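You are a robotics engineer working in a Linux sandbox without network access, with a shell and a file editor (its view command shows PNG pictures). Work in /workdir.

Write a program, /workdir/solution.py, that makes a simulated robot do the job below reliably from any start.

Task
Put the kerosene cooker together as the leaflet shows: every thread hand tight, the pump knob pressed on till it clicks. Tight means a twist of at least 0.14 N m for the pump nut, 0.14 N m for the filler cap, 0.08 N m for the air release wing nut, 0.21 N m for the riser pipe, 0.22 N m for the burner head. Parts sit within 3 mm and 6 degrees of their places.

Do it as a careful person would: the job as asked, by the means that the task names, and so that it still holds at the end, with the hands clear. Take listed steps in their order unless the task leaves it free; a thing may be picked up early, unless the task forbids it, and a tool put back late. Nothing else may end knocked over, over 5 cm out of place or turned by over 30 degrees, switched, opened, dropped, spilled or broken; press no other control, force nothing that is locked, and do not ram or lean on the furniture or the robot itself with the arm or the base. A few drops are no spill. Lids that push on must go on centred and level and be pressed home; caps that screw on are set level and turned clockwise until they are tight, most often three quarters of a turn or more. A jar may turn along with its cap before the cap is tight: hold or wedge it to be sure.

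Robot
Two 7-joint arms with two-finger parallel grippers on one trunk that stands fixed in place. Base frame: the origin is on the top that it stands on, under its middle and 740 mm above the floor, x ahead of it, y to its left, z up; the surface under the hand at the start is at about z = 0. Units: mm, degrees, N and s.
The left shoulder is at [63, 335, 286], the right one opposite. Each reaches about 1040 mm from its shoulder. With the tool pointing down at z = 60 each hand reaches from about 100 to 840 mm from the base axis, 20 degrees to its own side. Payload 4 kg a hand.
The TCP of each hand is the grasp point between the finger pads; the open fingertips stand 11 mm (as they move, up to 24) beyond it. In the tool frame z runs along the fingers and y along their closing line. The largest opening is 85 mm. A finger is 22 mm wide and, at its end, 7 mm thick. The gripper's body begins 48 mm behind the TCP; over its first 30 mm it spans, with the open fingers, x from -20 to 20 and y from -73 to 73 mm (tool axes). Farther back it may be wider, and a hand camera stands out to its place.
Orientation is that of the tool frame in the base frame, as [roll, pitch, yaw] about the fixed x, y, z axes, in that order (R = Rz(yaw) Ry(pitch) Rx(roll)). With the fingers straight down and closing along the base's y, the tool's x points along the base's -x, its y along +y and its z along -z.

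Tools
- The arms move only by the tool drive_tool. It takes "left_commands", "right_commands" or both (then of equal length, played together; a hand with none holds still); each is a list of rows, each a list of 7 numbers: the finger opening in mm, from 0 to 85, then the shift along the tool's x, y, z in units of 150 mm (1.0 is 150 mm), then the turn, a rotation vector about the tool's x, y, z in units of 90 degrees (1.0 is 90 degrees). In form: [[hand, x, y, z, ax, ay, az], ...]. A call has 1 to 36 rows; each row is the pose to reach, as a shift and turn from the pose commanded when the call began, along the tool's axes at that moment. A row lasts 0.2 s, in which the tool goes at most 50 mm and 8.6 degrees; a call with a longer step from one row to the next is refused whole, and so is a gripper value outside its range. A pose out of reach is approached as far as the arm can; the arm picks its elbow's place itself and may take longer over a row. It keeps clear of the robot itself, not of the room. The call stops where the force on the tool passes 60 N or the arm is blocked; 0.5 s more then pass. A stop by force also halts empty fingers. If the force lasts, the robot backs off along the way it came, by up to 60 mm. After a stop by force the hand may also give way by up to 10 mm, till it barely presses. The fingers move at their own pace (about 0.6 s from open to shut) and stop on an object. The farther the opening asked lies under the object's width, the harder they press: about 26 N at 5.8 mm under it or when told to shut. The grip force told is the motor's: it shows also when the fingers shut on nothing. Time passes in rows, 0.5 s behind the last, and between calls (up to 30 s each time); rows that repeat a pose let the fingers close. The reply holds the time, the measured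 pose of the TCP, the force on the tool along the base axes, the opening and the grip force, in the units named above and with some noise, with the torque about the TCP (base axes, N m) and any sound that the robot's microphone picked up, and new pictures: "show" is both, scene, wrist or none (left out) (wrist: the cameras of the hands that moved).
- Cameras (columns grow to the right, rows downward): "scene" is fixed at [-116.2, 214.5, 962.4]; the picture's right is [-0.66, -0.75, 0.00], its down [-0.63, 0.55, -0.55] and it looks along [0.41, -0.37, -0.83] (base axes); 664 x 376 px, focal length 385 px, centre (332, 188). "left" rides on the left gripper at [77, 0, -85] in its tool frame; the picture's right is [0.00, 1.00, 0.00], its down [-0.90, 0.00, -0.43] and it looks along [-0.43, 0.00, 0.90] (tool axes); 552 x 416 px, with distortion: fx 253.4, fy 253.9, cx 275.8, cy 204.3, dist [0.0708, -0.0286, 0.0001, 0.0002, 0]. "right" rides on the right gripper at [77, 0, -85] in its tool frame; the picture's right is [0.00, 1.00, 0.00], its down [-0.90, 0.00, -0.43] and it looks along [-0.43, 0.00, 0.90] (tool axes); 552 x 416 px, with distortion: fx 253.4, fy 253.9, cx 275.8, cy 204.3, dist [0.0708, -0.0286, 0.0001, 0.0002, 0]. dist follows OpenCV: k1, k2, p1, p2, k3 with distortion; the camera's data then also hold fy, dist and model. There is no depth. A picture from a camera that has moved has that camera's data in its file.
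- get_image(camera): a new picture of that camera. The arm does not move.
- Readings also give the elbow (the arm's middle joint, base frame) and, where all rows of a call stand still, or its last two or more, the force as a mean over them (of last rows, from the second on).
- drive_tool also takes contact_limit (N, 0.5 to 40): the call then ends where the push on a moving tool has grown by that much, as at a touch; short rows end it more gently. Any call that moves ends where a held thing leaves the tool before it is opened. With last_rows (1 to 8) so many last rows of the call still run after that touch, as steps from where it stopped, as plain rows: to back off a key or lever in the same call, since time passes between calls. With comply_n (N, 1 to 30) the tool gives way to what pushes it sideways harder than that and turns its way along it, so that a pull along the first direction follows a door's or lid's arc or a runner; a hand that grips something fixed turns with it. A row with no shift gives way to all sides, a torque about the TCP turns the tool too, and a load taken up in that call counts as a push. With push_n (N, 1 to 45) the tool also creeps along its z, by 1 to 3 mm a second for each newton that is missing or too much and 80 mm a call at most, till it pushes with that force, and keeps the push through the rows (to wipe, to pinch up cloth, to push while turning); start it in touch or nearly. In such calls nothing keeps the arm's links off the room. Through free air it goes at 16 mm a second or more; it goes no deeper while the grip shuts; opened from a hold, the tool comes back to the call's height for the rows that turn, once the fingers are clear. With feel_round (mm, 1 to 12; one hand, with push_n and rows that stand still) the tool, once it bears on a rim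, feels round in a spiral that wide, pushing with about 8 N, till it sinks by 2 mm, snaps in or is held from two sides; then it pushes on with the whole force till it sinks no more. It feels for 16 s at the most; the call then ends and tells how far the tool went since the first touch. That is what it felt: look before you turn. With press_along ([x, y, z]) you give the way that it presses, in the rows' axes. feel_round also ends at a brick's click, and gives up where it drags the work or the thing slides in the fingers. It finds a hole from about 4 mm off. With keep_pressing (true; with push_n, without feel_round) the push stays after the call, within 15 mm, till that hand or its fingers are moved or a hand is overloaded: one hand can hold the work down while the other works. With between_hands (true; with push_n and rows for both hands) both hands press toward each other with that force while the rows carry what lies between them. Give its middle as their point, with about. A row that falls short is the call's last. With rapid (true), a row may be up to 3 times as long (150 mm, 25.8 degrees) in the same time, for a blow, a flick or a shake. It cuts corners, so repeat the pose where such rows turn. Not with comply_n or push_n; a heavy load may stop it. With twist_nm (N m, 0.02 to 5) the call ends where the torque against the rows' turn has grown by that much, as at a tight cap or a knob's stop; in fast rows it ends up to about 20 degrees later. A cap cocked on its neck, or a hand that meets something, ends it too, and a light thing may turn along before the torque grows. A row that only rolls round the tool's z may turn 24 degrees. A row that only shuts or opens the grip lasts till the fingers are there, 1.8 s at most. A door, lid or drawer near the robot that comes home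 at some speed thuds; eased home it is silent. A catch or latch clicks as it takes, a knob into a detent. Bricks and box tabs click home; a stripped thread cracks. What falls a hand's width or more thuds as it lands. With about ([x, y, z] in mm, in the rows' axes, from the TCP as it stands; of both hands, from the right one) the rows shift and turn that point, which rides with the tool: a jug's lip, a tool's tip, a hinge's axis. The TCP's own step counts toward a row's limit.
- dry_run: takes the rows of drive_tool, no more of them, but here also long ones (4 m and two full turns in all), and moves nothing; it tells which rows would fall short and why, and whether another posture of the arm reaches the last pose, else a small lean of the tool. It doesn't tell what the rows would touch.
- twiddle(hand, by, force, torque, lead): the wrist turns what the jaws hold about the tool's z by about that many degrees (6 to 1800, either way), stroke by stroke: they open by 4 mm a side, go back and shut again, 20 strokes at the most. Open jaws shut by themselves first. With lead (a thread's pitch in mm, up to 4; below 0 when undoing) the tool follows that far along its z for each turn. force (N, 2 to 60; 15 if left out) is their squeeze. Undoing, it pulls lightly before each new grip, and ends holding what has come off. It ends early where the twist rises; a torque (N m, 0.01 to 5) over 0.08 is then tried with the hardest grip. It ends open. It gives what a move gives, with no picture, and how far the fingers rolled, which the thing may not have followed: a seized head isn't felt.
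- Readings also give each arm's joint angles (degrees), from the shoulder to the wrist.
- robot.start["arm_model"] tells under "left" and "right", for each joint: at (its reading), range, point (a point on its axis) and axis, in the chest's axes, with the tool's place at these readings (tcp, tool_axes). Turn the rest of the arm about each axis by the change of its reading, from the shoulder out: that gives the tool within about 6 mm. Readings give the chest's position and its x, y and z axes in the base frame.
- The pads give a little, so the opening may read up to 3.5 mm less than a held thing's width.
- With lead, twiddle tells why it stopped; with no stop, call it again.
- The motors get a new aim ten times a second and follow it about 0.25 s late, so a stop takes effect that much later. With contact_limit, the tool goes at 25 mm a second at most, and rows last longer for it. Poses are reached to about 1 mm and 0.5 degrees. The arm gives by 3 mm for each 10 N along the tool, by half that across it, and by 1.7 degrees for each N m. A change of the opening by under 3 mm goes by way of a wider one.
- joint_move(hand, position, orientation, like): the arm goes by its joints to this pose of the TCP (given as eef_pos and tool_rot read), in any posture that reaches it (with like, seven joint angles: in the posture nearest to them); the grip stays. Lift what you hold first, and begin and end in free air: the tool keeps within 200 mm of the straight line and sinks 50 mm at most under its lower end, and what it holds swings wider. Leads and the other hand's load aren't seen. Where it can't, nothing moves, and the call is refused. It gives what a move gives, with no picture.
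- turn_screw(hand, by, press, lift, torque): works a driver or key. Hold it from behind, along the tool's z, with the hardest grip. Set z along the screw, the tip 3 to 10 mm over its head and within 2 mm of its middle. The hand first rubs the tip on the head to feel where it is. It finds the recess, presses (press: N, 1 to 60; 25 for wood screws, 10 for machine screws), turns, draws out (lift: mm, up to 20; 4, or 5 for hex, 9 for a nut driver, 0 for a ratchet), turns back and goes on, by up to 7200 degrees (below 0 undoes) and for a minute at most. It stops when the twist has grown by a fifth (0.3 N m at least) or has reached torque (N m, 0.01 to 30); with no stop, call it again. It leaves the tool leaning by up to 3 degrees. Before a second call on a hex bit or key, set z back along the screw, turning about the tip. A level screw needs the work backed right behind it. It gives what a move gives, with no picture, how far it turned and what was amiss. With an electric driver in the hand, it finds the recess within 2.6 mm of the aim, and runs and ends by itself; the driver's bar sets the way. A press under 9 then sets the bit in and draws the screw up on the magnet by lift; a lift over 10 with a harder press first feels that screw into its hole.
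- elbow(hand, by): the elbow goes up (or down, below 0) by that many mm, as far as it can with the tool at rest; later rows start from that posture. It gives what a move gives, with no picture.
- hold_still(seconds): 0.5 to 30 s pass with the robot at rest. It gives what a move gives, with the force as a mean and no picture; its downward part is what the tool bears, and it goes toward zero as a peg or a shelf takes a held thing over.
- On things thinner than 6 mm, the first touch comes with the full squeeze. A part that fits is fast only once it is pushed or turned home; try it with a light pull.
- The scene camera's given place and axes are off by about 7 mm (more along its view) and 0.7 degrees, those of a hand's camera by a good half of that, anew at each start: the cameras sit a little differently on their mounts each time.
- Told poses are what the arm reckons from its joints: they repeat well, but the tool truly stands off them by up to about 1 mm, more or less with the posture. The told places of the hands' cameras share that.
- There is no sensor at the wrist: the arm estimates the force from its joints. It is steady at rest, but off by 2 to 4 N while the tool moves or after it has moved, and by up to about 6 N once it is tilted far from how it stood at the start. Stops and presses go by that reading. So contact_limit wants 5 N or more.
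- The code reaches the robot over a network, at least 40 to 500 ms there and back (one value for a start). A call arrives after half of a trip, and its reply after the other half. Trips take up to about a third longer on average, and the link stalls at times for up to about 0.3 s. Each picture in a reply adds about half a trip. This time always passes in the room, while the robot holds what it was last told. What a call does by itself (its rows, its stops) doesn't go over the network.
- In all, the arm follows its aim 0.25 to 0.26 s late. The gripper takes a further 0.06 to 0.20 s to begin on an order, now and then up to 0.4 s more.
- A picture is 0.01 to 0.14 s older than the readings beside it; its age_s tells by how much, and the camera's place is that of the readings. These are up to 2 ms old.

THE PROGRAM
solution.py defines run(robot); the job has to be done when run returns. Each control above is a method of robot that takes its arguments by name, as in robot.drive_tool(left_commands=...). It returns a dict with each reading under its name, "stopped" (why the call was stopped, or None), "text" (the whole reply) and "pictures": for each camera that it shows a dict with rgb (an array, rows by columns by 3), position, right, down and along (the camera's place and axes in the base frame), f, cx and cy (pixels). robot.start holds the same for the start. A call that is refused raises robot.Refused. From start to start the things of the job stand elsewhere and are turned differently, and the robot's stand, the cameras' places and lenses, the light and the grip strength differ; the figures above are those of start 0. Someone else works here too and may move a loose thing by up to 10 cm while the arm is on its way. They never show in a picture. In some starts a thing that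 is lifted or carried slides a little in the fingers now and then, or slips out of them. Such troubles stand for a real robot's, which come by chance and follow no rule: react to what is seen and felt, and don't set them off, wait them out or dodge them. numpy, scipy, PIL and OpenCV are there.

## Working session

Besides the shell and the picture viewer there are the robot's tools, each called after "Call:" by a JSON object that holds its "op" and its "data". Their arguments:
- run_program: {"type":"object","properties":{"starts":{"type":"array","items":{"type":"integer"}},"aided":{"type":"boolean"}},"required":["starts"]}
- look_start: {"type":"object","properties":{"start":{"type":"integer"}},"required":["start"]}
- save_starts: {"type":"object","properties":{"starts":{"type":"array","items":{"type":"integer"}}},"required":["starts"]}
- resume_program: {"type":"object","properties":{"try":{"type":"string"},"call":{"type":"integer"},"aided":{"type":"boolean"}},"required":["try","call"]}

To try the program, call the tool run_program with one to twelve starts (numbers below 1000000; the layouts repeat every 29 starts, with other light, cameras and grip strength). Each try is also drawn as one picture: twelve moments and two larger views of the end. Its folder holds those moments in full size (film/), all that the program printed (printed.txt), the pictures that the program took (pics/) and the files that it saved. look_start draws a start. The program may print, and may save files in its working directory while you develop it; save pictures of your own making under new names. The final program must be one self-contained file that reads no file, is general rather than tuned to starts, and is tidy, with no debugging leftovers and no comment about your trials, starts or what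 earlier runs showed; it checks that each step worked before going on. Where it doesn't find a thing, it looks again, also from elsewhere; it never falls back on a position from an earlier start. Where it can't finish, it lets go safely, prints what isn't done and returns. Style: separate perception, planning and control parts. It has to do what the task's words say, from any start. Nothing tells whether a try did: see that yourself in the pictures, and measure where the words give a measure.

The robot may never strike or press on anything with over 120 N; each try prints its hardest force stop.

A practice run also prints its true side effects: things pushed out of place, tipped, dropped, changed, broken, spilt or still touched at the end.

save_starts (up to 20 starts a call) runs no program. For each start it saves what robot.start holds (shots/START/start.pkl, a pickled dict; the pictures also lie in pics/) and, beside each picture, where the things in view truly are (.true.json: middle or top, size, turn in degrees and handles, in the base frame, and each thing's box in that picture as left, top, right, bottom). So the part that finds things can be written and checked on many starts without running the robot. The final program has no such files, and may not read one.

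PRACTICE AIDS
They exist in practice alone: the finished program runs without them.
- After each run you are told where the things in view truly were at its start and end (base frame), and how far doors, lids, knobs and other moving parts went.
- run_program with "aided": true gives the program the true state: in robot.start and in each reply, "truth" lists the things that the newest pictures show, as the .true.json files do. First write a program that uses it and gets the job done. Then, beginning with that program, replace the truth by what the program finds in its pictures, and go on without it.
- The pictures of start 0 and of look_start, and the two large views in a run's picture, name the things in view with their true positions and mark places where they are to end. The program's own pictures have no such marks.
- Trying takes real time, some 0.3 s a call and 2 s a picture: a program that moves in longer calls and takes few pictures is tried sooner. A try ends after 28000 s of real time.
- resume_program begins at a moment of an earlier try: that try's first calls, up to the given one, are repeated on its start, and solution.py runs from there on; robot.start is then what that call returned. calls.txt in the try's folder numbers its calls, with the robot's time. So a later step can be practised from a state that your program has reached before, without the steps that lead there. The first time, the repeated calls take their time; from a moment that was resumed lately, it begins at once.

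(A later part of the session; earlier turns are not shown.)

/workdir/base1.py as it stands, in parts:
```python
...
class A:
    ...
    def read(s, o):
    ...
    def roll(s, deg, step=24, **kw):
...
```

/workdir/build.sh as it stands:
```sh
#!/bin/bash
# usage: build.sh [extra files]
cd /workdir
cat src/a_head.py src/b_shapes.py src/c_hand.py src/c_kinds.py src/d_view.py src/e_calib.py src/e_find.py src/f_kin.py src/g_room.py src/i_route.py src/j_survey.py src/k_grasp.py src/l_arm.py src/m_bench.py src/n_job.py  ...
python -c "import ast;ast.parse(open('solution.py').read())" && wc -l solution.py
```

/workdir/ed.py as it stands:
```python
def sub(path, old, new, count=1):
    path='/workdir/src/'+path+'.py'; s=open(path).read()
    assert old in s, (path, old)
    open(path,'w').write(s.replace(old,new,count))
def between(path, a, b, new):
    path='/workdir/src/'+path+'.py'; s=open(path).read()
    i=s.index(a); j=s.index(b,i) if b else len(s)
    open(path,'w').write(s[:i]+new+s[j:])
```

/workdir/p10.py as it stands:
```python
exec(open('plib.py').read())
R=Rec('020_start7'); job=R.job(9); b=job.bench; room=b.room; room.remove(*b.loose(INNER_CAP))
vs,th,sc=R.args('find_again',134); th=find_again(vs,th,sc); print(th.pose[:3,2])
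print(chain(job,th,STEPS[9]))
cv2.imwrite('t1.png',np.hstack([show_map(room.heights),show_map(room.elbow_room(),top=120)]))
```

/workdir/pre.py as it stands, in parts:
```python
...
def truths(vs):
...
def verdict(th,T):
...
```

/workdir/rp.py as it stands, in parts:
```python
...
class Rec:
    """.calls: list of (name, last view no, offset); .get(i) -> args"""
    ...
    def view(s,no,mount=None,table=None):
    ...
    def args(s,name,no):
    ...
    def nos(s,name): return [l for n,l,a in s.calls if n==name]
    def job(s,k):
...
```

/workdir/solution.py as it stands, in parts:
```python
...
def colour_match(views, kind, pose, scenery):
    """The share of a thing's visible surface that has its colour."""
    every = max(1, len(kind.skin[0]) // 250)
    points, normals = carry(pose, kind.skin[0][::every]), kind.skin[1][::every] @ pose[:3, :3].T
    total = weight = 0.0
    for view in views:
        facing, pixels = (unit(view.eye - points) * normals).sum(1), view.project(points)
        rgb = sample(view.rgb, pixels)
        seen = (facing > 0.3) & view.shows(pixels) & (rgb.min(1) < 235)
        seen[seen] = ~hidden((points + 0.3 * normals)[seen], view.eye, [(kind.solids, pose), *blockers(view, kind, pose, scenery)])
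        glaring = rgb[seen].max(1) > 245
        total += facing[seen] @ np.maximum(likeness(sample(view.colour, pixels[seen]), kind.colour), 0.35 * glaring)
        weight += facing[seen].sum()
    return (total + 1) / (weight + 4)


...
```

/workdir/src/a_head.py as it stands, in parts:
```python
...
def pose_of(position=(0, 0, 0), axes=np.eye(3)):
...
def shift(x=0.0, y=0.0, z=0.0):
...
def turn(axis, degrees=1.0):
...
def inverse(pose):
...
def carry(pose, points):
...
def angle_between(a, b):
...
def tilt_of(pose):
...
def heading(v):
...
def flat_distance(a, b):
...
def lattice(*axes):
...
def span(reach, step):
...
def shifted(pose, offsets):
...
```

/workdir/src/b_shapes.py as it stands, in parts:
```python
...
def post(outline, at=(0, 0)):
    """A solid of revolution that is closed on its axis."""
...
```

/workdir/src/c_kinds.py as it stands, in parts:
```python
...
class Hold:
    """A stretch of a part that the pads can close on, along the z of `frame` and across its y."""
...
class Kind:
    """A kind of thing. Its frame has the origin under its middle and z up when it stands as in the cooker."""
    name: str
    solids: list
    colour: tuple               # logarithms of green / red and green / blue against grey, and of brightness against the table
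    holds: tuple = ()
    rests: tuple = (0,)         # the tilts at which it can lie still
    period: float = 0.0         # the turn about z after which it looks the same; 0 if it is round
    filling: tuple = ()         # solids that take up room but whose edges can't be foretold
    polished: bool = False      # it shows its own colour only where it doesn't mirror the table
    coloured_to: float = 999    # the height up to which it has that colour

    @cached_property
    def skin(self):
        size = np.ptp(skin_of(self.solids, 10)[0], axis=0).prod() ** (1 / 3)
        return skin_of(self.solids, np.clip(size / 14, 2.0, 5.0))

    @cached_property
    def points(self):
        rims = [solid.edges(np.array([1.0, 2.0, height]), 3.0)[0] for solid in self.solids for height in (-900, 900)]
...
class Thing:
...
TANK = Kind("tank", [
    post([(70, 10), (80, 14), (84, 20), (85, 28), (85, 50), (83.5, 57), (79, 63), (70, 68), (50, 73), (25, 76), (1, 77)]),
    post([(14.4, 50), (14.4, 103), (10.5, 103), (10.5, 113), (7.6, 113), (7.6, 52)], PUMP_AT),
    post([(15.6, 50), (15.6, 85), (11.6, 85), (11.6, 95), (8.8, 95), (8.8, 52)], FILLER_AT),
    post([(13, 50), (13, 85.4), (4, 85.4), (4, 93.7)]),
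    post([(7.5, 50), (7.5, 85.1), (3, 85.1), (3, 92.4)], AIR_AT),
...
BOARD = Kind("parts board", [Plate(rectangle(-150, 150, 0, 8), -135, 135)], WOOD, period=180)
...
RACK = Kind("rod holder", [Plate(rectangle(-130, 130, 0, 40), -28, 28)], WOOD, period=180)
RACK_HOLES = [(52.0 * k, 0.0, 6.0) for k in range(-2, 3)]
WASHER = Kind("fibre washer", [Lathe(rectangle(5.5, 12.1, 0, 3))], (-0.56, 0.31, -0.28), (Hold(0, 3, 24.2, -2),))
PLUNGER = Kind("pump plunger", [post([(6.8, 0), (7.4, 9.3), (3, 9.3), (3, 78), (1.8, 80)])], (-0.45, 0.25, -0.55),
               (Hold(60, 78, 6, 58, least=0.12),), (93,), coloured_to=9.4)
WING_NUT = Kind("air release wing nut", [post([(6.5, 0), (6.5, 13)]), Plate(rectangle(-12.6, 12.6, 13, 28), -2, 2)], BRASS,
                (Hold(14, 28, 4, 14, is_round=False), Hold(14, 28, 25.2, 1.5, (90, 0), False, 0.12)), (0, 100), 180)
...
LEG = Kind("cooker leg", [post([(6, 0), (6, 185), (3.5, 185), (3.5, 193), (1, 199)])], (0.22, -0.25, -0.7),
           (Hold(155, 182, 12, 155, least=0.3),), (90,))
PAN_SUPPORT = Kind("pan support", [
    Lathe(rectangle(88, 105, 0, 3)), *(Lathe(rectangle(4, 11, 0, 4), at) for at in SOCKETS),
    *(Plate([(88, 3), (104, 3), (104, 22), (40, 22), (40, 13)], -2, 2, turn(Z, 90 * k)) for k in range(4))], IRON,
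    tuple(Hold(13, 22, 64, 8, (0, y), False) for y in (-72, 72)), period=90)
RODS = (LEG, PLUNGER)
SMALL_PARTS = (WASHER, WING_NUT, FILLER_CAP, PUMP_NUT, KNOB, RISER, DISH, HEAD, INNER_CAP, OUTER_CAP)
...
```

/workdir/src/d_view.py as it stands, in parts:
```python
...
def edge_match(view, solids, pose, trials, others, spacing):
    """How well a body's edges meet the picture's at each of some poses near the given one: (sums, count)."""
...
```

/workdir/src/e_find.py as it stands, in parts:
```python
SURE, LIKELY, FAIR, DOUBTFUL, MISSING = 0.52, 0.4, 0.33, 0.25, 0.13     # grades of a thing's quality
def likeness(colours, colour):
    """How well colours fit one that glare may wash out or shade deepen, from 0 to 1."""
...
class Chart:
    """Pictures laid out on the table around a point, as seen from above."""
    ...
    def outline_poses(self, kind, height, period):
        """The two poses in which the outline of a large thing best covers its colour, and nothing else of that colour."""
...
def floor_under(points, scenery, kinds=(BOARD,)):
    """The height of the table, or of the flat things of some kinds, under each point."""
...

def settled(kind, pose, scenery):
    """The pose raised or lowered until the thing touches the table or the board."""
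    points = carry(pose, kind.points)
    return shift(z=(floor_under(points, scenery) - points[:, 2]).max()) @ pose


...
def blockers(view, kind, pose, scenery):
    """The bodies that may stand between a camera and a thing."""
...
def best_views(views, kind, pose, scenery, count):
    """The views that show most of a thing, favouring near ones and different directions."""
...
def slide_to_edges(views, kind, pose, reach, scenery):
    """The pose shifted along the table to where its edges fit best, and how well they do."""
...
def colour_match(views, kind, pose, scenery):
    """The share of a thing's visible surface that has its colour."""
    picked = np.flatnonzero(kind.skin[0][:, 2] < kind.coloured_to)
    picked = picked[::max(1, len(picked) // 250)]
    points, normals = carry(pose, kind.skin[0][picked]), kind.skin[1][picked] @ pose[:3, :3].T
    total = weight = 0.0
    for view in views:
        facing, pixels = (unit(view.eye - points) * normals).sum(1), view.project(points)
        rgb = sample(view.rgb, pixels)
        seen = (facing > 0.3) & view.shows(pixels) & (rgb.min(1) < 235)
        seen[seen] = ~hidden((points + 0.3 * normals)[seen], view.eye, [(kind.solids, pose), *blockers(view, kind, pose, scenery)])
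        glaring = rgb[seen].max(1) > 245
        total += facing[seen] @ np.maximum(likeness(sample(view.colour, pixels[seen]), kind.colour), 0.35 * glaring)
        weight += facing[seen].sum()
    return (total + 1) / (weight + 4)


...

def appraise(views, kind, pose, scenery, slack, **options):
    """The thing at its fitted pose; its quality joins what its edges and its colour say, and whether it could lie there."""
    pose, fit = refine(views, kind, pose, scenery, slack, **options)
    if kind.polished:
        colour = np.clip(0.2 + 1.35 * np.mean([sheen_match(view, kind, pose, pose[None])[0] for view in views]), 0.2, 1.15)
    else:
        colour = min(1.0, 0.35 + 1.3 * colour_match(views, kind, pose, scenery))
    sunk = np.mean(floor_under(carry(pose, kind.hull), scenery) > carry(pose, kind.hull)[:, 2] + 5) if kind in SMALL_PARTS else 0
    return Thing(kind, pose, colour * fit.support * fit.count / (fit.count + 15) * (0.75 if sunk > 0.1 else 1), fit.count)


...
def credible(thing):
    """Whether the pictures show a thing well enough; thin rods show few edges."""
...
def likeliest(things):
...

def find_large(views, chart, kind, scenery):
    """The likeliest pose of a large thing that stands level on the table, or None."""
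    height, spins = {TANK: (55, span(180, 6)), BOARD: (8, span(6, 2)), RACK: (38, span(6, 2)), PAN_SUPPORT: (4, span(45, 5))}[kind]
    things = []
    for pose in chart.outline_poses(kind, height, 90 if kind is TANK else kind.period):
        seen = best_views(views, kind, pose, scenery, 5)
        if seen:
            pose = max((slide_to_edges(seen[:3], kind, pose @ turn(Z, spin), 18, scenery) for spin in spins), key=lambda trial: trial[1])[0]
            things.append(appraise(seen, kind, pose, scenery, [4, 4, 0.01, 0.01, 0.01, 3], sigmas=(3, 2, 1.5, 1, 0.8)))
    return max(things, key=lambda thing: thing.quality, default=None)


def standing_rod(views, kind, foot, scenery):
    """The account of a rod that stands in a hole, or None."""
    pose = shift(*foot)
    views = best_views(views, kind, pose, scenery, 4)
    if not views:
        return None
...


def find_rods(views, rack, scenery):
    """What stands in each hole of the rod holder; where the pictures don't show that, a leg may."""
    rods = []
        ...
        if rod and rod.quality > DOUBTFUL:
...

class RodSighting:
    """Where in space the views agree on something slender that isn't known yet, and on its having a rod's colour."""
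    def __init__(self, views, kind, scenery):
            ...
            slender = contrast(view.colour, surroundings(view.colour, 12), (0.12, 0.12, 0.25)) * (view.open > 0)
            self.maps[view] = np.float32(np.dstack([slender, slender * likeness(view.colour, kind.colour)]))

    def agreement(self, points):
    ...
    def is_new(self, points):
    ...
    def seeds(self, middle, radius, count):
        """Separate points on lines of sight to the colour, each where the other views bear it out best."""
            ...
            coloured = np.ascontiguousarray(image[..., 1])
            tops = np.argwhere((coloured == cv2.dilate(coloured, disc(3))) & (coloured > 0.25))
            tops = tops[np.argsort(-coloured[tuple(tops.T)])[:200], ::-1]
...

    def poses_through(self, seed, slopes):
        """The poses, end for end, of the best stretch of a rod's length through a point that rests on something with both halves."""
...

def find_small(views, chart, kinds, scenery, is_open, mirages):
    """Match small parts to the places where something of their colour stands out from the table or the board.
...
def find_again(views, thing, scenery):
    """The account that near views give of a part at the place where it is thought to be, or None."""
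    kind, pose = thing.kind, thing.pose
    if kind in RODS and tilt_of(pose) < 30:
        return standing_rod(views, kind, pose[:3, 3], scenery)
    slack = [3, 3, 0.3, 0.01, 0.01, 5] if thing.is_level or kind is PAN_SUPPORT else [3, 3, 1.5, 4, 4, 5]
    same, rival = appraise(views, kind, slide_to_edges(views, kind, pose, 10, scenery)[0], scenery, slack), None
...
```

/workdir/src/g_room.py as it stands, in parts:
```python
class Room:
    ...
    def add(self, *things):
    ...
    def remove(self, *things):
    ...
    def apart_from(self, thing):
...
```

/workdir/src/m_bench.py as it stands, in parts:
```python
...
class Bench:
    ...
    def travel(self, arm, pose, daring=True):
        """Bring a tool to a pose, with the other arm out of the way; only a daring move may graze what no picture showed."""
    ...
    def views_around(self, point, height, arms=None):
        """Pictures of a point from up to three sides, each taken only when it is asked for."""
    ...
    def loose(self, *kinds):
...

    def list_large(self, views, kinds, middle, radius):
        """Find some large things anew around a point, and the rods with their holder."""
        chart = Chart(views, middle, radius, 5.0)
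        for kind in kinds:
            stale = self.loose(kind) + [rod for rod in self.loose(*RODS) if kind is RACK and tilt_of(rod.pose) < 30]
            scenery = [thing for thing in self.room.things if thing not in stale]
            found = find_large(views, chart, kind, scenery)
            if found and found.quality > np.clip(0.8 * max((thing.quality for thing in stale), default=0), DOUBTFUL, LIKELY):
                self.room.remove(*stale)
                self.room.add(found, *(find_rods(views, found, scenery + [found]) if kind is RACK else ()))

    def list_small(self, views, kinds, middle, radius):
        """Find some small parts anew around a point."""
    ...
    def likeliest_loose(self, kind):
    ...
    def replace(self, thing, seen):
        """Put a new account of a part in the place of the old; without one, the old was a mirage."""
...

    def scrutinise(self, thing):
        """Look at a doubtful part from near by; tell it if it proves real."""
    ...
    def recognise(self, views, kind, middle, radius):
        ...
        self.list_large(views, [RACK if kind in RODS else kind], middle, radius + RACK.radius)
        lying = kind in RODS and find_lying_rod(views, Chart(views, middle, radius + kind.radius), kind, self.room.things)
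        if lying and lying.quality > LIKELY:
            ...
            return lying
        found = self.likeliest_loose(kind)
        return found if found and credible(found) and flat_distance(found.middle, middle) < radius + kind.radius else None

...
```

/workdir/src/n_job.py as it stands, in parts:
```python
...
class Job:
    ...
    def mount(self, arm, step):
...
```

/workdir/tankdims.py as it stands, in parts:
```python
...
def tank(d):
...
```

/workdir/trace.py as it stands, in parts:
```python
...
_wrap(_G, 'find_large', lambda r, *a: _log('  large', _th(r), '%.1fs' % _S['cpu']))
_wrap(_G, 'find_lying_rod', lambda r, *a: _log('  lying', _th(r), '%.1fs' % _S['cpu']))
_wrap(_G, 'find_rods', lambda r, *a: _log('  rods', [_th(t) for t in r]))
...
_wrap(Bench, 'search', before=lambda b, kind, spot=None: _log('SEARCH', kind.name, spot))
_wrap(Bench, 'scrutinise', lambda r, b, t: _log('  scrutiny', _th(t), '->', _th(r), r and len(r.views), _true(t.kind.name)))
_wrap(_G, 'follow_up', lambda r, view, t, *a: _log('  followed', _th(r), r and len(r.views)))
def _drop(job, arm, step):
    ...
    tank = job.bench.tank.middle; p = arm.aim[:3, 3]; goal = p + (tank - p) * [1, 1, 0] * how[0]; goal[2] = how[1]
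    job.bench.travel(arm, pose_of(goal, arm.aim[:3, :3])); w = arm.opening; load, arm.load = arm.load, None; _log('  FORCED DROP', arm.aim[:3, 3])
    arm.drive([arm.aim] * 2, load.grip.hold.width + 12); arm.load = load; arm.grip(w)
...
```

View /workdir/t1.png

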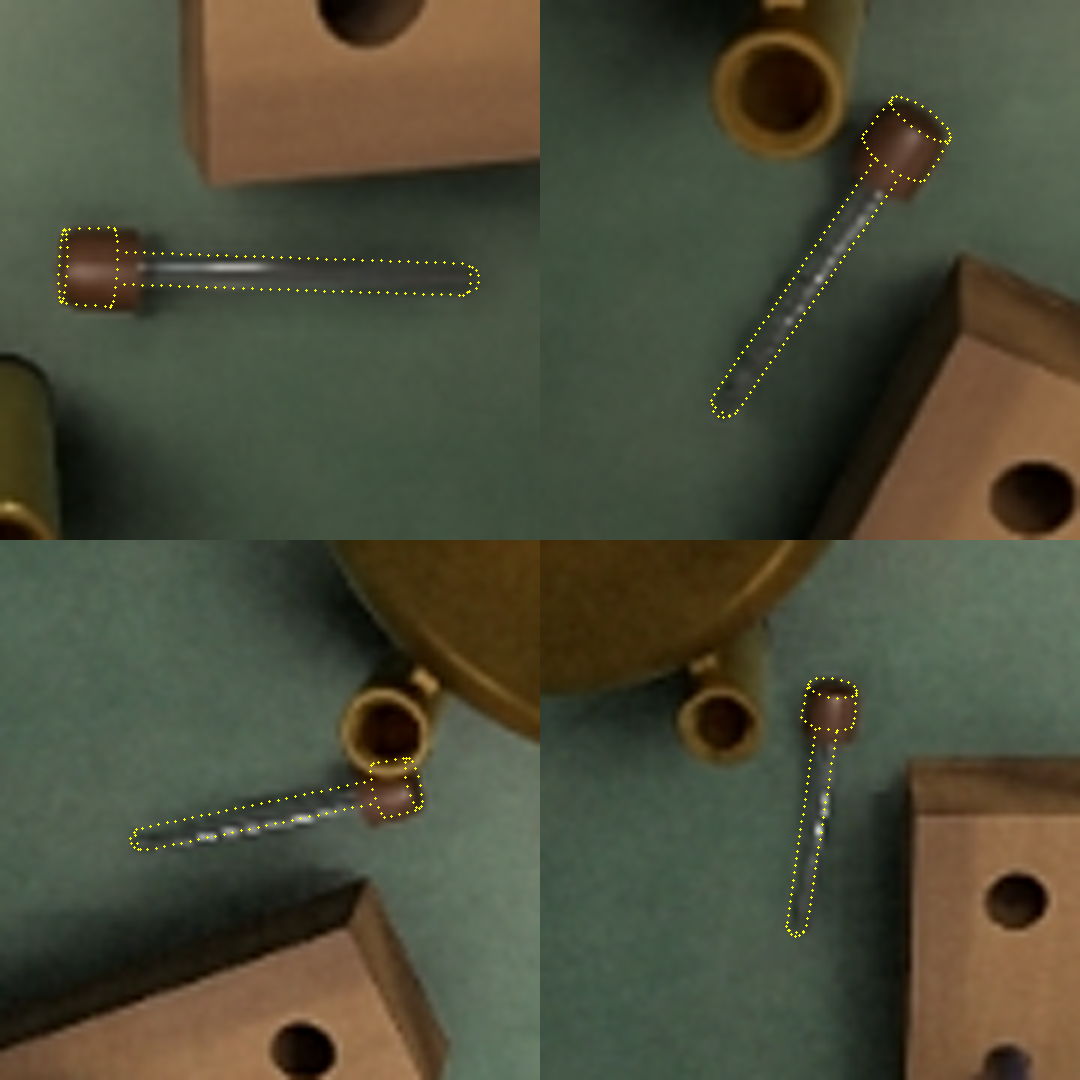

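```bash
cd /workdir; cat > e11.py <<'E'
from ed import *
sub('c_kinds','post([(6.8, 0), (7.4, 9.3), (3, 9.3), (3, 78), (1.8, 80)])','post([(6.3, 0), (7.4, 3), (7.4, 9.5), (6.6, 13.5), (3, 13.5), (3, 78), (1.8, 80)])')
sub('c_kinds','coloured_to=9.4','coloured_to=13.6')
between('e_find','    def poses_through','def find_small','''    def line_through(self, seed, slopes):
        """The middle and direction of the best stretch of a rod's length through a point that rests on something with both halves."""
        slope, spin = np.radians(lattice(slopes, np.arange(0, 360, 3))).T
        ways = np.c_[np.cos(slope) * np.cos(spin), np.cos(slope) * np.sin(spin), np.sin(slope)]
        points = seed + span(self.length, self.length / 12)[:, None] * ways[:, None]
        scores = np.where(points[..., 2] < 0, -1, self.agreement(points).sum(-1) * self.is_new(points))
        rests = ndimage.minimum_filter1d(np.minimum(self.known.query(points, distance_upper_bound=12)[0], points[..., 2]), 5, axis=1) < 12
        scores = ndimage.uniform_filter1d(scores, 13, axis=1, mode="constant") * np.roll(rests, 4, axis=1) * np.roll(rests, -4, axis=1)
        best = np.unravel_index(np.argmax(scores), scores.shape)
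        return points[best], ways[best[0]]


def rod_poses(kind, sighting, seed, scenery):
    """The ways in which a rod may stand, lie or lean so that it passes through a point."""
    def along(centre, way, tilt):
        return shift(*centre) @ turn(Z, heading(way)) @ turn(Y, tilt) @ shift(*-kind.middle)

    foot = seed * [1, 1, 0] + floor_under(seed[None], scenery, (BOARD, RACK)) * Z
    centre, way = sighting.line_through(foot + 5 * Z, [0])
    poses = [shift(*foot), *(settled(kind, along(centre, end, kind.rests[0]), scenery) for end in (way, -way))]
    if kind is LEG:
        centre, way = sighting.line_through(seed, np.arange(3, 72, 3))
        poses += [along(centre, end, angle_between(end, Z)) for end in (way, -way)]
    return poses


def fit_rod(views, kind, pose, scenery):
    """The account of a rod near a pose, outside the rod holder."""
    if tilt_of(pose) < 10:
        return appraise(views, kind, slide_to_edges(views, kind, pose, 10, scenery)[0], scenery, [3, 3, 0.3, 0.3, 0.3, 0.01], pivot=(0, 0, 0))
    free = 0.3 if abs(tilt_of(pose) - kind.rests[0]) < 1 else 3
    middle = shift(*carry(pose, kind.middle))
    pose = max((slide_to_edges(views, kind, middle @ turn(Z, spin) @ inverse(middle) @ pose, 10, scenery) for spin in span(6, 3)),
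               key=lambda trial: trial[1])[0]
    trials = shifted(pose, np.outer(span(0.15 * kind.height, 1), pose[:3, 2]))
    match = sum(edge_match(view, kind.solids, pose, trials, blockers(view, kind, pose, scenery), 1.5)[0] for view in views)
    return appraise(views, kind, trials[np.argmax(match)], scenery, [3, 3, free, free, free, 3], sigmas=(4, 2.5, 1.5, 1, 0.8))


def find_stray_rod(views, kind, middle, radius, scenery):
    """The likeliest pose of a rod within a radius of a point, other than the known ones; or None."""
    sighting, things = RodSighting(views, kind, scenery), []
    for seed in sighting.seeds(middle, radius, 12):
        for pose in rod_poses(kind, sighting, seed, scenery):
            seen = best_views(views, kind, pose, scenery, 4)
            things += [fit_rod(seen, kind, pose, scenery)] if seen else []
    return likeliest(thing for thing in things if sighting.is_new(thing.middle) and thing.points[:, 2].min() > -6)


''')
E
python e11.py; python t3.py
```

```text
020_start5 range(28, 30) cooker leg (0.63, 316, array([ 221.1, -130.3,   99.5]), 0.3) ooker leg q0.63 d1 3.1s
020_start5 range(55, 57) cooker leg (np.float64(0.58), 296, array([ 278. , -127. ,   99.5]), 0.1) ooker leg q0.58 d0 4.0s
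020_start5 range(55, 62) cooker leg (np.float64(0.72), 508, array([ 221. , -130.1,   99.5]), 0.1) ooker leg q0.72 d1 6.2s
020_start5 range(55, 74) cooker leg (np.float64(0.73), 507, array([ 221.4, -130.1,   99.4]), 0.1) ooker leg q0.73 d1 8.2s
020_start11 range(25, 27) pump plunger (0.61, 205, array([ 142.6, -152.1,   80. ]), 0.1) p plunger q0.61 d1 1.3s
020_start11 range(25, 32) pump plunger (0.59, 364, array([ 142.6, -152.1,   80. ]), 0.1) p plunger q0.59 d1 3.1s
020_start11 range(25, 44) pump plunger (np.float64(0.28), 262, array([ 618.6, -263. ,   40. ]), 0.0) p plunger q0.28 d490 3.4s
020_start6 range(84, 86) pump plunger (0.56, 160, array([220.6,   9.7,   5.8]), 93.0) p plunger q0.56 d1 TILT93/94 1.9s
020_start6 range(84, 91) pump plunger (0.35, 327, array([213.7, -26.8,  40. ]), 0.1) p plunger q0.35 d50 TILT0/94 3.6s
020_start6 range(0, 22) cooker leg (np.float64(0.28), 395, array([-90.5,  25.7,   6. ]), 90.0) ooker leg q0.28 d283 TILT90/0 5.9s
020_start6 range(0, 22) pump plunger (0.39, 182, array([489.9, 443.6,   5.2]), 93.0) p plunger q0.39 d532 TILT93/0 3.9s
```

```bash
cd /workdir; cat > e11.py <<'E'
from ed import *
sub('e_find','''            self.maps[view] = np.float32(np.dstack([slender, slender * likeness(view.colour, kind.colour)]))''','''            self.maps[view] = np.float32(np.dstack([slender, cv2.GaussianBlur(slender * likeness(view.colour, kind.colour), (0, 0), 2.5)]))''')
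sub('e_find','(coloured > 0.25))','(coloured > 0.15))')
E
python e11.py; python t3.py
```

```text
020_start5 range(28, 30) cooker leg (0.63, 316, array([ 221.1, -130.3,   99.5]), 0.3) ooker leg q0.63 d1 4.4s
020_start5 range(55, 57) cooker leg (np.float64(0.58), 296, array([ 278. , -127.1,   99.5]), 0.1) ooker leg q0.58 d0 6.7s
020_start5 range(55, 62) cooker leg (np.float64(0.72), 508, array([ 221. , -130.2,   99.5]), 0.1) ooker leg q0.72 d0 8.3s
020_start5 range(55, 74) cooker leg (np.float64(0.72), 508, array([ 221. , -130.2,   99.5]), 0.2) ooker leg q0.72 d1 7.9s
020_start11 range(25, 27) pump plunger (0.62, 205, array([ 142.7, -152. ,   80. ]), 0.1) p plunger q0.62 d1 1.3s
020_start11 range(25, 32) pump plunger (0.59, 363, array([ 142.7, -152. ,   80. ]), 0.1) p plunger q0.59 d1 3.0s
020_start11 range(25, 44) pump plunger (0.59, 364, array([ 142.6, -152.1,   80. ]), 0.1) p plunger q0.59 d1 4.8s
020_start6 range(84, 86) pump plunger (0.56, 160, array([220.6,   9.7,   5.8]), 93.0) p plunger q0.56 d1 TILT93/94 3.1s
020_start6 range(84, 91) pump plunger (0.37, 327, array([213.4, -25.7,  40. ]), 0.0) p plunger q0.37 d49 TILT0/94 6.1s
020_start6 range(0, 22) cooker leg (np.float64(0.27), 400, array([-59.9,   7.5,   6. ]), 90.0) ooker leg q0.27 d259 TILT90/0 7.7s
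020_start6 range(0, 22) pump plunger (0.41, 178, array([488. , 451.4,   6.1]), 93.0) p plunger q0.41 d537 TILT93/0 3.9s
```

```bash
cd /workdir; cat > e11.py <<'E'
from ed import *
between('e_find','def find_large','def standing_rod','''def find_large(views, chart, kind, scenery, known=()):
    """The likeliest pose of a large thing that stands level on the table, or None; it may still be at a known one."""
    height, spins = {TANK: (55, span(180, 6)), BOARD: (8, span(6, 2)), RACK: (38, span(6, 2)), PAN_SUPPORT: (4, span(45, 5))}[kind]
    things = []
    for pose in (*known, *chart.outline_poses(kind, height, 90 if kind is TANK else kind.period)):
        seen = best_views(views, kind, pose, scenery, 5)
        if seen:
            pose = max((slide_to_edges(seen[:3], kind, pose @ turn(Z, spin), 18, scenery) for spin in spins), key=lambda trial: trial[1])[0]
            things.append(appraise(seen, kind, pose, scenery, [4, 4, 0.01, 0.01, 0.01, 3], sigmas=(3, 2, 1.5, 1, 0.8)))
    return max(things, key=lambda thing: thing.quality, default=None)


def in_rack(thing, scenery):
    """Whether a rod stands in a hole of the rod holder."""
    return any(cdist([thing.pose[:3, 3]], carry(rack.pose, RACK_HOLES)).min() < 10 for rack in scenery if rack.kind is RACK)


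''')
between('e_find','def find_rods','class RodSighting','''def find_rods(views, rack, scenery, earlier):
    """What stands in each hole of the rod holder; where the pictures don't show that, what did earlier, or else perhaps a leg."""
    rods, unmoved = [], any(thing.kind is RACK and flat_distance(thing.middle, rack.middle) < 8 for thing in earlier)
    for foot in carry(rack.pose, RACK_HOLES):
        rod = likeliest(standing_rod(views, kind, foot, scenery) for kind in RODS)
        if rod and rod.quality > DOUBTFUL:
            rods.append(rod)
        elif not rod or rod.quality > MISSING or rod.edges < 60:
            rods += [old for old in earlier if old.kind in RODS and flat_distance(old.middle, foot) < 20] if unmoved else [Thing(LEG, shift(*foot), 0.0)]
    return rods


''')
sub('e_find','''    if kind in RODS and tilt_of(pose) < 30:
        return standing_rod(views, kind, pose[:3, 3], scenery)
''','''    if kind in RODS and in_rack(thing, scenery):
        return standing_rod(views, kind, pose[:3, 3], scenery)
    if kind in RODS:
        same = fit_rod(views, kind, pose, scenery)
        return likeliest([same, same.quality < SURE and len(views) > 1 and find_stray_rod(views, kind, thing.middle, kind.radius + 20, scenery)])
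''')
between('m_bench','    def list_large','    def list_small','''    def list_large(self, views, kinds, middle, radius):
        """Find some large things anew around a point, and the rods with their holder."""
        chart = Chart(views, middle, radius, 5.0)
        for kind in kinds:
            stale = self.loose(kind) + [rod for rod in self.loose(*RODS) if kind is RACK and in_rack(rod, self.room.things)]
            scenery = [thing for thing in self.room.things if thing not in stale]
            found = find_large(views, chart, kind, scenery, [thing.pose for thing in self.loose(kind)])
            if found and found.quality > np.clip(0.8 * max((thing.quality for thing in stale), default=0), DOUBTFUL, LIKELY):
                self.room.remove(*stale)
                self.room.add(found, *(find_rods(views, found, scenery + [found], stale) if kind is RACK else ()))

''')
between('m_bench','''        lying = kind in RODS''','        found = self.likeliest_loose(kind)\n        return found if','''        stray = kind in RODS and find_stray_rod(views, kind, middle, radius + kind.radius, self.room.things)
        if stray and credible(stray) and not in_rack(stray, self.room.things):
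            self.room.add(stray)
            stray = self.scrutinise(stray, SURE - 0.05)
            if stray:
                return stray
''')
between('m_bench','    def scrutinise','    def settle','''    def scrutinise(self, thing, least=FAIR):
        """Look at a doubtful part from near by; tell it if it proves real."""
        views, seen = (), thing
        for view in self.views_around(thing.middle, max(130, thing.points[:, 2].max() + 50)):
            views += (view,)
            seen = find_again(views, thing, self.room.apart_from(thing))
            if seen.quality > SURE and seen.is_level or len(views) > 1 and not 0.2 < seen.quality < SURE:
                break
        return self.replace(thing, Thing(seen.kind, seen.pose, seen.quality, seen.edges, views) if seen.quality > least else None)

''')
E
python e11.py; sed -i "s/_wrap(_G, 'find_lying_rod', lambda r, \*a: _log('  lying'/_wrap(_G, 'find_stray_rod', lambda r, *a: _log('  stray'/; s/_wrap(Bench, 'scrutinise', lambda r, b, t:/_wrap(Bench, 'scrutinise', lambda r, b, t, *a:/" trace.py; grep -n "stray\|scrutin" trace.py; python p10.py
```

```text
57:_wrap(_G, 'find_stray_rod', lambda r, *a: _log('  stray', _th(r), '%.1fs' % _S['cpu']))
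64:_wrap(Bench, 'scrutinise', lambda r, b, t, *a: _log('  scrutiny', _th(t), '->', _th(r), r and len(r.views), _true(t.kind.name)))
[-0.99  0.1   0.08]
(np.float64(16.32971906763186), ' R16.3^-50>(30,-640,t0) R2.4 4s')
```

```bash
cd /workdir; cat watch.sh; cat c5.py | head -20; cat > t9.py <<'E'
exec(open('rp.py').read())
for run in ('020_start6','020_start16','020_start25'):
    R=Rec(run); job=R.job(0); b=job.bench; n0=min(n for n in R.nos('find_again'))
    views=[R.view(n,b.arms[R.raw[n][2]=='right'].lens.mount.tolist(),b.arms[R.raw[n][2]=='right'].lens.table.tolist()) for n in range(n0)]
    T=truths(views); b.room.remove(*b.loose(BOARD,RACK,PAN_SUPPORT,*RODS))
    for k in range(2):
        t0=time.time(); b.list_large(views,(BOARD,RACK,PAN_SUPPORT),b.tank.middle,750)
        print(run,[verdict(t,T) for t in b.loose(BOARD,RACK,PAN_SUPPORT,*RODS)],'%.1f'%(time.time()-t0))
    if run=='020_start6':
        vs=[R.view(n,b.arms[R.raw[n][2]=='right'].lens.mount.tolist(),b.arms[R.raw[n][2]=='right'].lens.table.tolist()) for n in (84,85)]
        b.room.remove(*b.loose(PLUNGER)); b.list_large(vs,[RACK],np.array([212,-42,0.]),280); print([verdict(t,T) for t in b.loose(RACK,*RODS)])
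E
python t9.py
```

```text
#!/bin/bash
# stop a batch when several tries crash
for i in $(seq 1 600); do sleep 10; n=$(grep -l Traceback /workdir/runs/$1_start*/log.txt 2>/dev/null | wc -l); if [ "$n" -ge 3 ]; then touch /workdir/STOP; exit; fi; done
exec(open('rp.py').read())
import sys,glob
def survey_views(R):
    k=min(R.states,key=lambda k:R.states[k][2]); job=R.job(k); b=job.bench
    first=min([l for n,l,a in R.calls if n=='find_again'] or [30])
    return job,[R.view(n,b.arms[R.raw[n][2]=='right'].lens.mount.tolist(),b.arms[R.raw[n][2]=='right'].lens.table.tolist()) for n in range(first)]
if __name__=='__main__' and len(sys.argv)>1:
  for run in sys.argv[1:]:
    R=Rec(run); job,views=survey_views(R); b=job.bench; room=b.room
    T=truths(views); room.remove(*b.loose(INNER_CAP))
    f=find_small(views,Chart(views,b.tank.middle,630),[INNER_CAP],room.things,room.open_ground(),[])
    print(run,[verdict(t,T) for t in f],flush=True)
020_start6 ['parts boa q0.79 ?', 'rod holde q0.66 ?', 'p plunger q0.35 d0', 'ooker leg q0.64 d1', 'ooker leg q0.55 d1', 'ooker leg q0.49 d1', 'ooker leg q0.51 d1', 'n support q0.72 d1'] 4.0
020_start6 ['parts boa q0.81 ?', 'rod holde q0.66 ?', 'p plunger q0.35 d0', 'ooker leg q0.64 d1', 'ooker leg q0.55 d1', 'ooker leg q0.49 d1', 'ooker leg q0.51 d1', 'n support q0.72 d1'] 3.9
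['rod holde q0.69 ?', 'ooker leg q0.64 d1', 'p plunger q0.28 d104', 'p plunger q0.30 d156', 'p plunger q0.30 d207']
020_start16 ['parts boa q0.68 ?', 'rod holde q0.71 ?', 'p plunger q0.45 d1', 'ooker leg q0.50 d1', 'ooker leg q0.51 d1', 'ooker leg q0.48 d1', 'ooker leg q0.51 d2', 'n support q0.73 d2'] 3.9
020_start16 ['parts boa q0.68 ?', 'rod holde q0.71 ?', 'p plunger q0.45 d1', 'ooker leg q0.50 d1', 'ooker leg q0.51 d1', 'ooker leg q0.48 d1', 'ooker leg q0.51 d2', 'n support q0.73 d2'] 4.0
020_start25 ['parts boa q0.62 ?', 'rod holde q0.55 ?', 'p plunger q0.27 d2', 'ooker leg q0.46 d1', 'ooker leg q0.44 d2', 'ooker leg q0.46 d1', 'ooker leg q0.50 d1', 'n support q0.60 d0'] 4.6
020_start25 ['parts boa q0.62 ?', 'rod holde q0.55 ?', 'p plunger q0.27 d2', 'ooker leg q0.46 d1', 'ooker leg q0.44 d2', 'ooker leg q0.46 d1', 'ooker leg q0.50 d1', 'n support q0.60 d0'] 4.7
```

```bash
cd /workdir; for r in runs/020_start* runs/019_start*; do echo $r $(grep " rods" $r/log.txt | head -2 | grep -o "plunger q[0-9.]*") $(grep -A14 "== pump plunger" $r/log.txt | grep -o "find_again.*plunger q[0-9.]*" | grep -o "q[0-9.]*$"); done; cat > t9.py <<'E'
exec(open('rp.py').read())
import glob
for run in sorted(glob.glob('runs/020_start*'))+sorted(glob.glob('runs/019_start*')):
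    R=Rec(run[5:]); out=[]
    for n in R.nos('find_again'):
        vs,th,sc=R.args('find_again',n)
        if th.kind is PLUNGER and len(out)<2: t=find_again(vs,th,sc); out.append('%.2f/%d'%(t.quality,len(vs)))
        if len(out)==2: break
    print(run,out,flush=True)
E
python t9.py
```

```text
runs/020_start1 plunger q0.29 plunger q0.29 q0.55 q0.44 q0.33
runs/020_start10 plunger q0.34 plunger q0.37
runs/020_start11 plunger q0.38 plunger q0.38 q0.56 q0.61
runs/020_start12 plunger q0.44 plunger q0.44 q0.54 q0.60
runs/020_start16 plunger q0.48 plunger q0.51 q0.55 q0.50
runs/020_start17 plunger q0.41 plunger q0.47 q0.41 q0.45 q0.40
runs/020_start2 plunger q0.36 plunger q0.31 q0.58 q0.53
runs/020_start25 plunger q0.40 plunger q0.39 q0.33 q0.39
runs/020_start5 plunger q0.34 plunger q0.49
runs/020_start6 plunger q0.35 plunger q0.39 q0.40 q0.48
runs/020_start7 plunger q0.39 plunger q0.46 q0.51 q0.57
runs/020_start8 plunger q0.45 plunger q0.43 q0.50 q0.54
runs/019_start0 plunger q0.44 plunger q0.48 q0.48 q0.49
runs/019_start1 plunger q0.28 plunger q0.33 q0.54 q0.41
runs/019_start16 plunger q0.48 plunger q0.48 q0.52 q0.54
runs/019_start21 plunger q0.46 plunger q0.47 q0.47 q0.48
runs/019_start25 plunger q0.41 plunger q0.40 q0.34
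runs/019_start3 plunger q0.51 plunger q0.62 q0.58 q0.56
runs/019_start4 plunger q0.36 plunger q0.35 q0.55 q0.55
runs/019_start7 plunger q0.38 plunger q0.43 q0.51 q0.56
runs/019_start9 plunger q0.43 plunger q0.39 q0.53 q0.55
runs/020_start1 ['0.37/1', '0.41/2']
runs/020_start10 []
runs/020_start11 ['0.38/1', '0.43/2']
runs/020_start12 ['0.36/1', '0.44/2']
runs/020_start16 ['0.40/1', '0.45/2']
runs/020_start17 ['0.36/1', '0.38/2']
runs/020_start2 ['0.39/1', '0.45/2']
runs/020_start25 ['0.25/1', '0.31/2']
runs/020_start5 []
runs/020_start6 ['0.36/1', '0.42/2']
runs/020_start7 ['0.36/1', '0.44/2']
runs/020_start8 ['0.34/1', '0.37/2']
runs/019_start0 ['0.36/1', '0.43/2']
runs/019_start1 ['0.36/1', '0.38/2']
runs/019_start16 ['0.43/1', '0.50/2']
runs/019_start21 ['0.37/1', '0.43/2']
runs/019_start25 ['0.28/1', '0.29/1']
runs/019_start3 ['0.40/1', '0.46/2']
runs/019_start4 ['0.39/1', '0.44/2']
runs/019_start7 ['0.38/1', '0.44/2']
runs/019_start9 ['0.36/1', '0.43/2']
```

```bash
cd /workdir; cat > e11.py <<'E'
from ed import *
sub('c_kinds','''    coloured_to: float = 999    # the height up to which it has that colour
''','')
between('c_kinds','PLUNGER = Kind','WING_NUT = Kind','''CUP_OUTLINE = [(6.3, 0), (7.4, 3), (7.4, 9.5), (6.6, 13.5)]
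CUP = Kind("plunger's leather cup", [post(CUP_OUTLINE)], (-0.45, 0.25, -0.55))
PLUNGER = Kind("pump plunger", [post([*CUP_OUTLINE, (3, 13.5), (3, 78), (1.8, 80)])], (-0.03, 0.05, -0.2),
               (Hold(60, 78, 6, 58, least=0.12),), (93,))
''')
sub('c_kinds','RODS = (LEG, PLUNGER)','RODS = {LEG: LEG, PLUNGER: CUP}     # each with the piece of it whose colour gives it away when it is astray')
sub('e_find','''    picked = np.flatnonzero(kind.skin[0][:, 2] < kind.coloured_to)
    picked = picked[::max(1, len(picked) // 250)]
    points, normals = carry(pose, kind.skin[0][picked]), kind.skin[1][picked] @ pose[:3, :3].T''','''    every = max(1, len(kind.skin[0]) // 250)
    points, normals = carry(pose, kind.skin[0][::every]), kind.skin[1][::every] @ pose[:3, :3].T''')
sub('e_find','def appraise(views, kind, pose, scenery, slack, **options):','def appraise(views, kind, pose, scenery, slack, piece=None, **options):')
sub('e_find','1.3 * colour_match(views, kind, pose, scenery))','1.3 * colour_match(views, piece or kind, pose, scenery))')
sub('e_find','slender * likeness(view.colour, kind.colour)','slender * likeness(view.colour, RODS[kind].colour)')
sub('e_find','''        return appraise(views, kind, slide_to_edges(views, kind, pose, 10, scenery)[0], scenery, [3, 3, 0.3, 0.3, 0.3, 0.01], pivot=(0, 0, 0))''',
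'''        pose = slide_to_edges(views, kind, pose, 10, scenery)[0]
        return appraise(views, kind, pose, scenery, [3, 3, 0.3, 0.3, 0.3, 0.01], RODS[kind], pivot=(0, 0, 0))''')
sub('e_find','[3, 3, free, free, free, 3], sigmas','[3, 3, free, free, free, 3], RODS[kind], sigmas')
sub('e_find','''        rod = likeliest(standing_rod(views, kind, foot, scenery) for kind in RODS)
''','''        accounts = [standing_rod(views, kind, foot, scenery) for kind in RODS]
        rod = all(accounts) and likeliest(accounts)
''')
E
python e11.py; grep -n "RODS" src/*.py | grep -v "in RODS\|RODS\[kind\]"; python t3.py; python t9.py | head -8
python - <<'E'
s=open('/workdir/trace.py').read()
s=s.replace("job.bench.travel(arm, pose_of(goal, arm.aim[:3, :3])); w =","job.bench.travel(arm, pose_of(goal, arm.aim[:3, :3]) @ turn(Y, (how + [0])[2])); w =")
open('/workdir/trace.py','w').write(s)
E
```

```text
src/c_kinds.py:134:RODS = {LEG: LEG, PLUNGER: CUP}     # each with the piece of it whose colour gives it away when it is astray
src/m_bench.py:159:            stale = self.loose(kind) + [rod for rod in self.loose(*RODS) if kind is RACK and in_rack(rod, self.room.things)]
020_start5 range(28, 30) cooker leg (0.63, 316, array([ 221.1, -130.3,   99.5]), 0.3) ooker leg q0.63 d1 5.3s
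020_start5 range(55, 57) cooker leg (np.float64(0.58), 296, array([ 278. , -127.1,   99.5]), 0.1) ooker leg q0.58 d0 6.7s
020_start5 range(55, 62) cooker leg (np.float64(0.72), 508, array([ 221. , -130.2,   99.5]), 0.1) ooker leg q0.72 d0 10.5s
020_start5 range(55, 74) cooker leg (np.float64(0.72), 508, array([ 221. , -130.2,   99.5]), 0.2) ooker leg q0.72 d1 13.1s
020_start11 range(25, 27) pump plunger (0.62, 205, array([ 142.7, -152. ,   80. ]), 0.1) p plunger q0.62 d1 2.0s
020_start11 range(25, 32) pump plunger (0.59, 363, array([ 142.7, -152. ,   80. ]), 0.1) p plunger q0.59 d1 5.1s
020_start11 range(25, 44) pump plunger (0.59, 364, array([ 142.6, -152.1,   80. ]), 0.1) p plunger q0.59 d1 6.0s
020_start6 range(84, 86) pump plunger (0.56, 160, array([220.6,   9.7,   5.8]), 93.0) p plunger q0.56 d1 TILT93/94 3.0s
020_start6 range(84, 91) pump plunger (0.37, 327, array([213.4, -25.7,  40. ]), 0.0) p plunger q0.37 d49 TILT0/94 6.2s
020_start6 range(0, 22) cooker leg (np.float64(0.27), 400, array([-59.9,   7.5,   6. ]), 90.0) ooker leg q0.27 d259 TILT90/0 9.8s
020_start6 range(0, 22) pump plunger (0.41, 178, array([488. , 451.4,   6.1]), 93.0) p plunger q0.41 d537 TILT93/0 6.3s
runs/020_start1 ['0.52/1', '0.45/2']
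runs/020_start10 []
runs/020_start11 ['0.56/1', '0.62/2']
runs/020_start12 ['0.53/1', '0.61/2']
runs/020_start16 ['0.48/1', '0.47/2']
runs/020_start17 ['0.42/1', '0.46/2']
runs/020_start2 ['0.56/1', '0.55/2']
runs/020_start25 ['0.31/1', '0.40/2']Traceback (most recent call last):
  File "/workdir/t9.py", line 9, in <module>
    print(run,out,flush=True)
    ~~~~~^^^^^^^^^^^^^^^^^^^^
BrokenPipeError: [Errno 32] Broken pipe
Exception ignored on flushing sys.stdout:
BrokenPipeError: [Errno 32] Broken pipe
```

```bash
cd /workdir; cat > devcfg.json <<'E'
{"all":{"time":2100,"setbacks":12},
"34":{"steps":[11,12,13,14,15],"drop":{"11":[0.3,300,25],"13":[0.4,330,0]}},
"35":{"steps":[0,1,2,3],"drop":{"0":[0.3,250],"1":[0.4,300,25]}},
"40":{"steps":[1,4,5,11,12,13,14,15],"drop":{"1":[0.1,250],"14":[0.3,300,30]}}}
E
rm -f STOP; ./build.sh trace.py; cp -r src old/src_022; nohup ./watch.sh 022 >/dev/null 2>&1 &
```

```text
2551 solution.py
```

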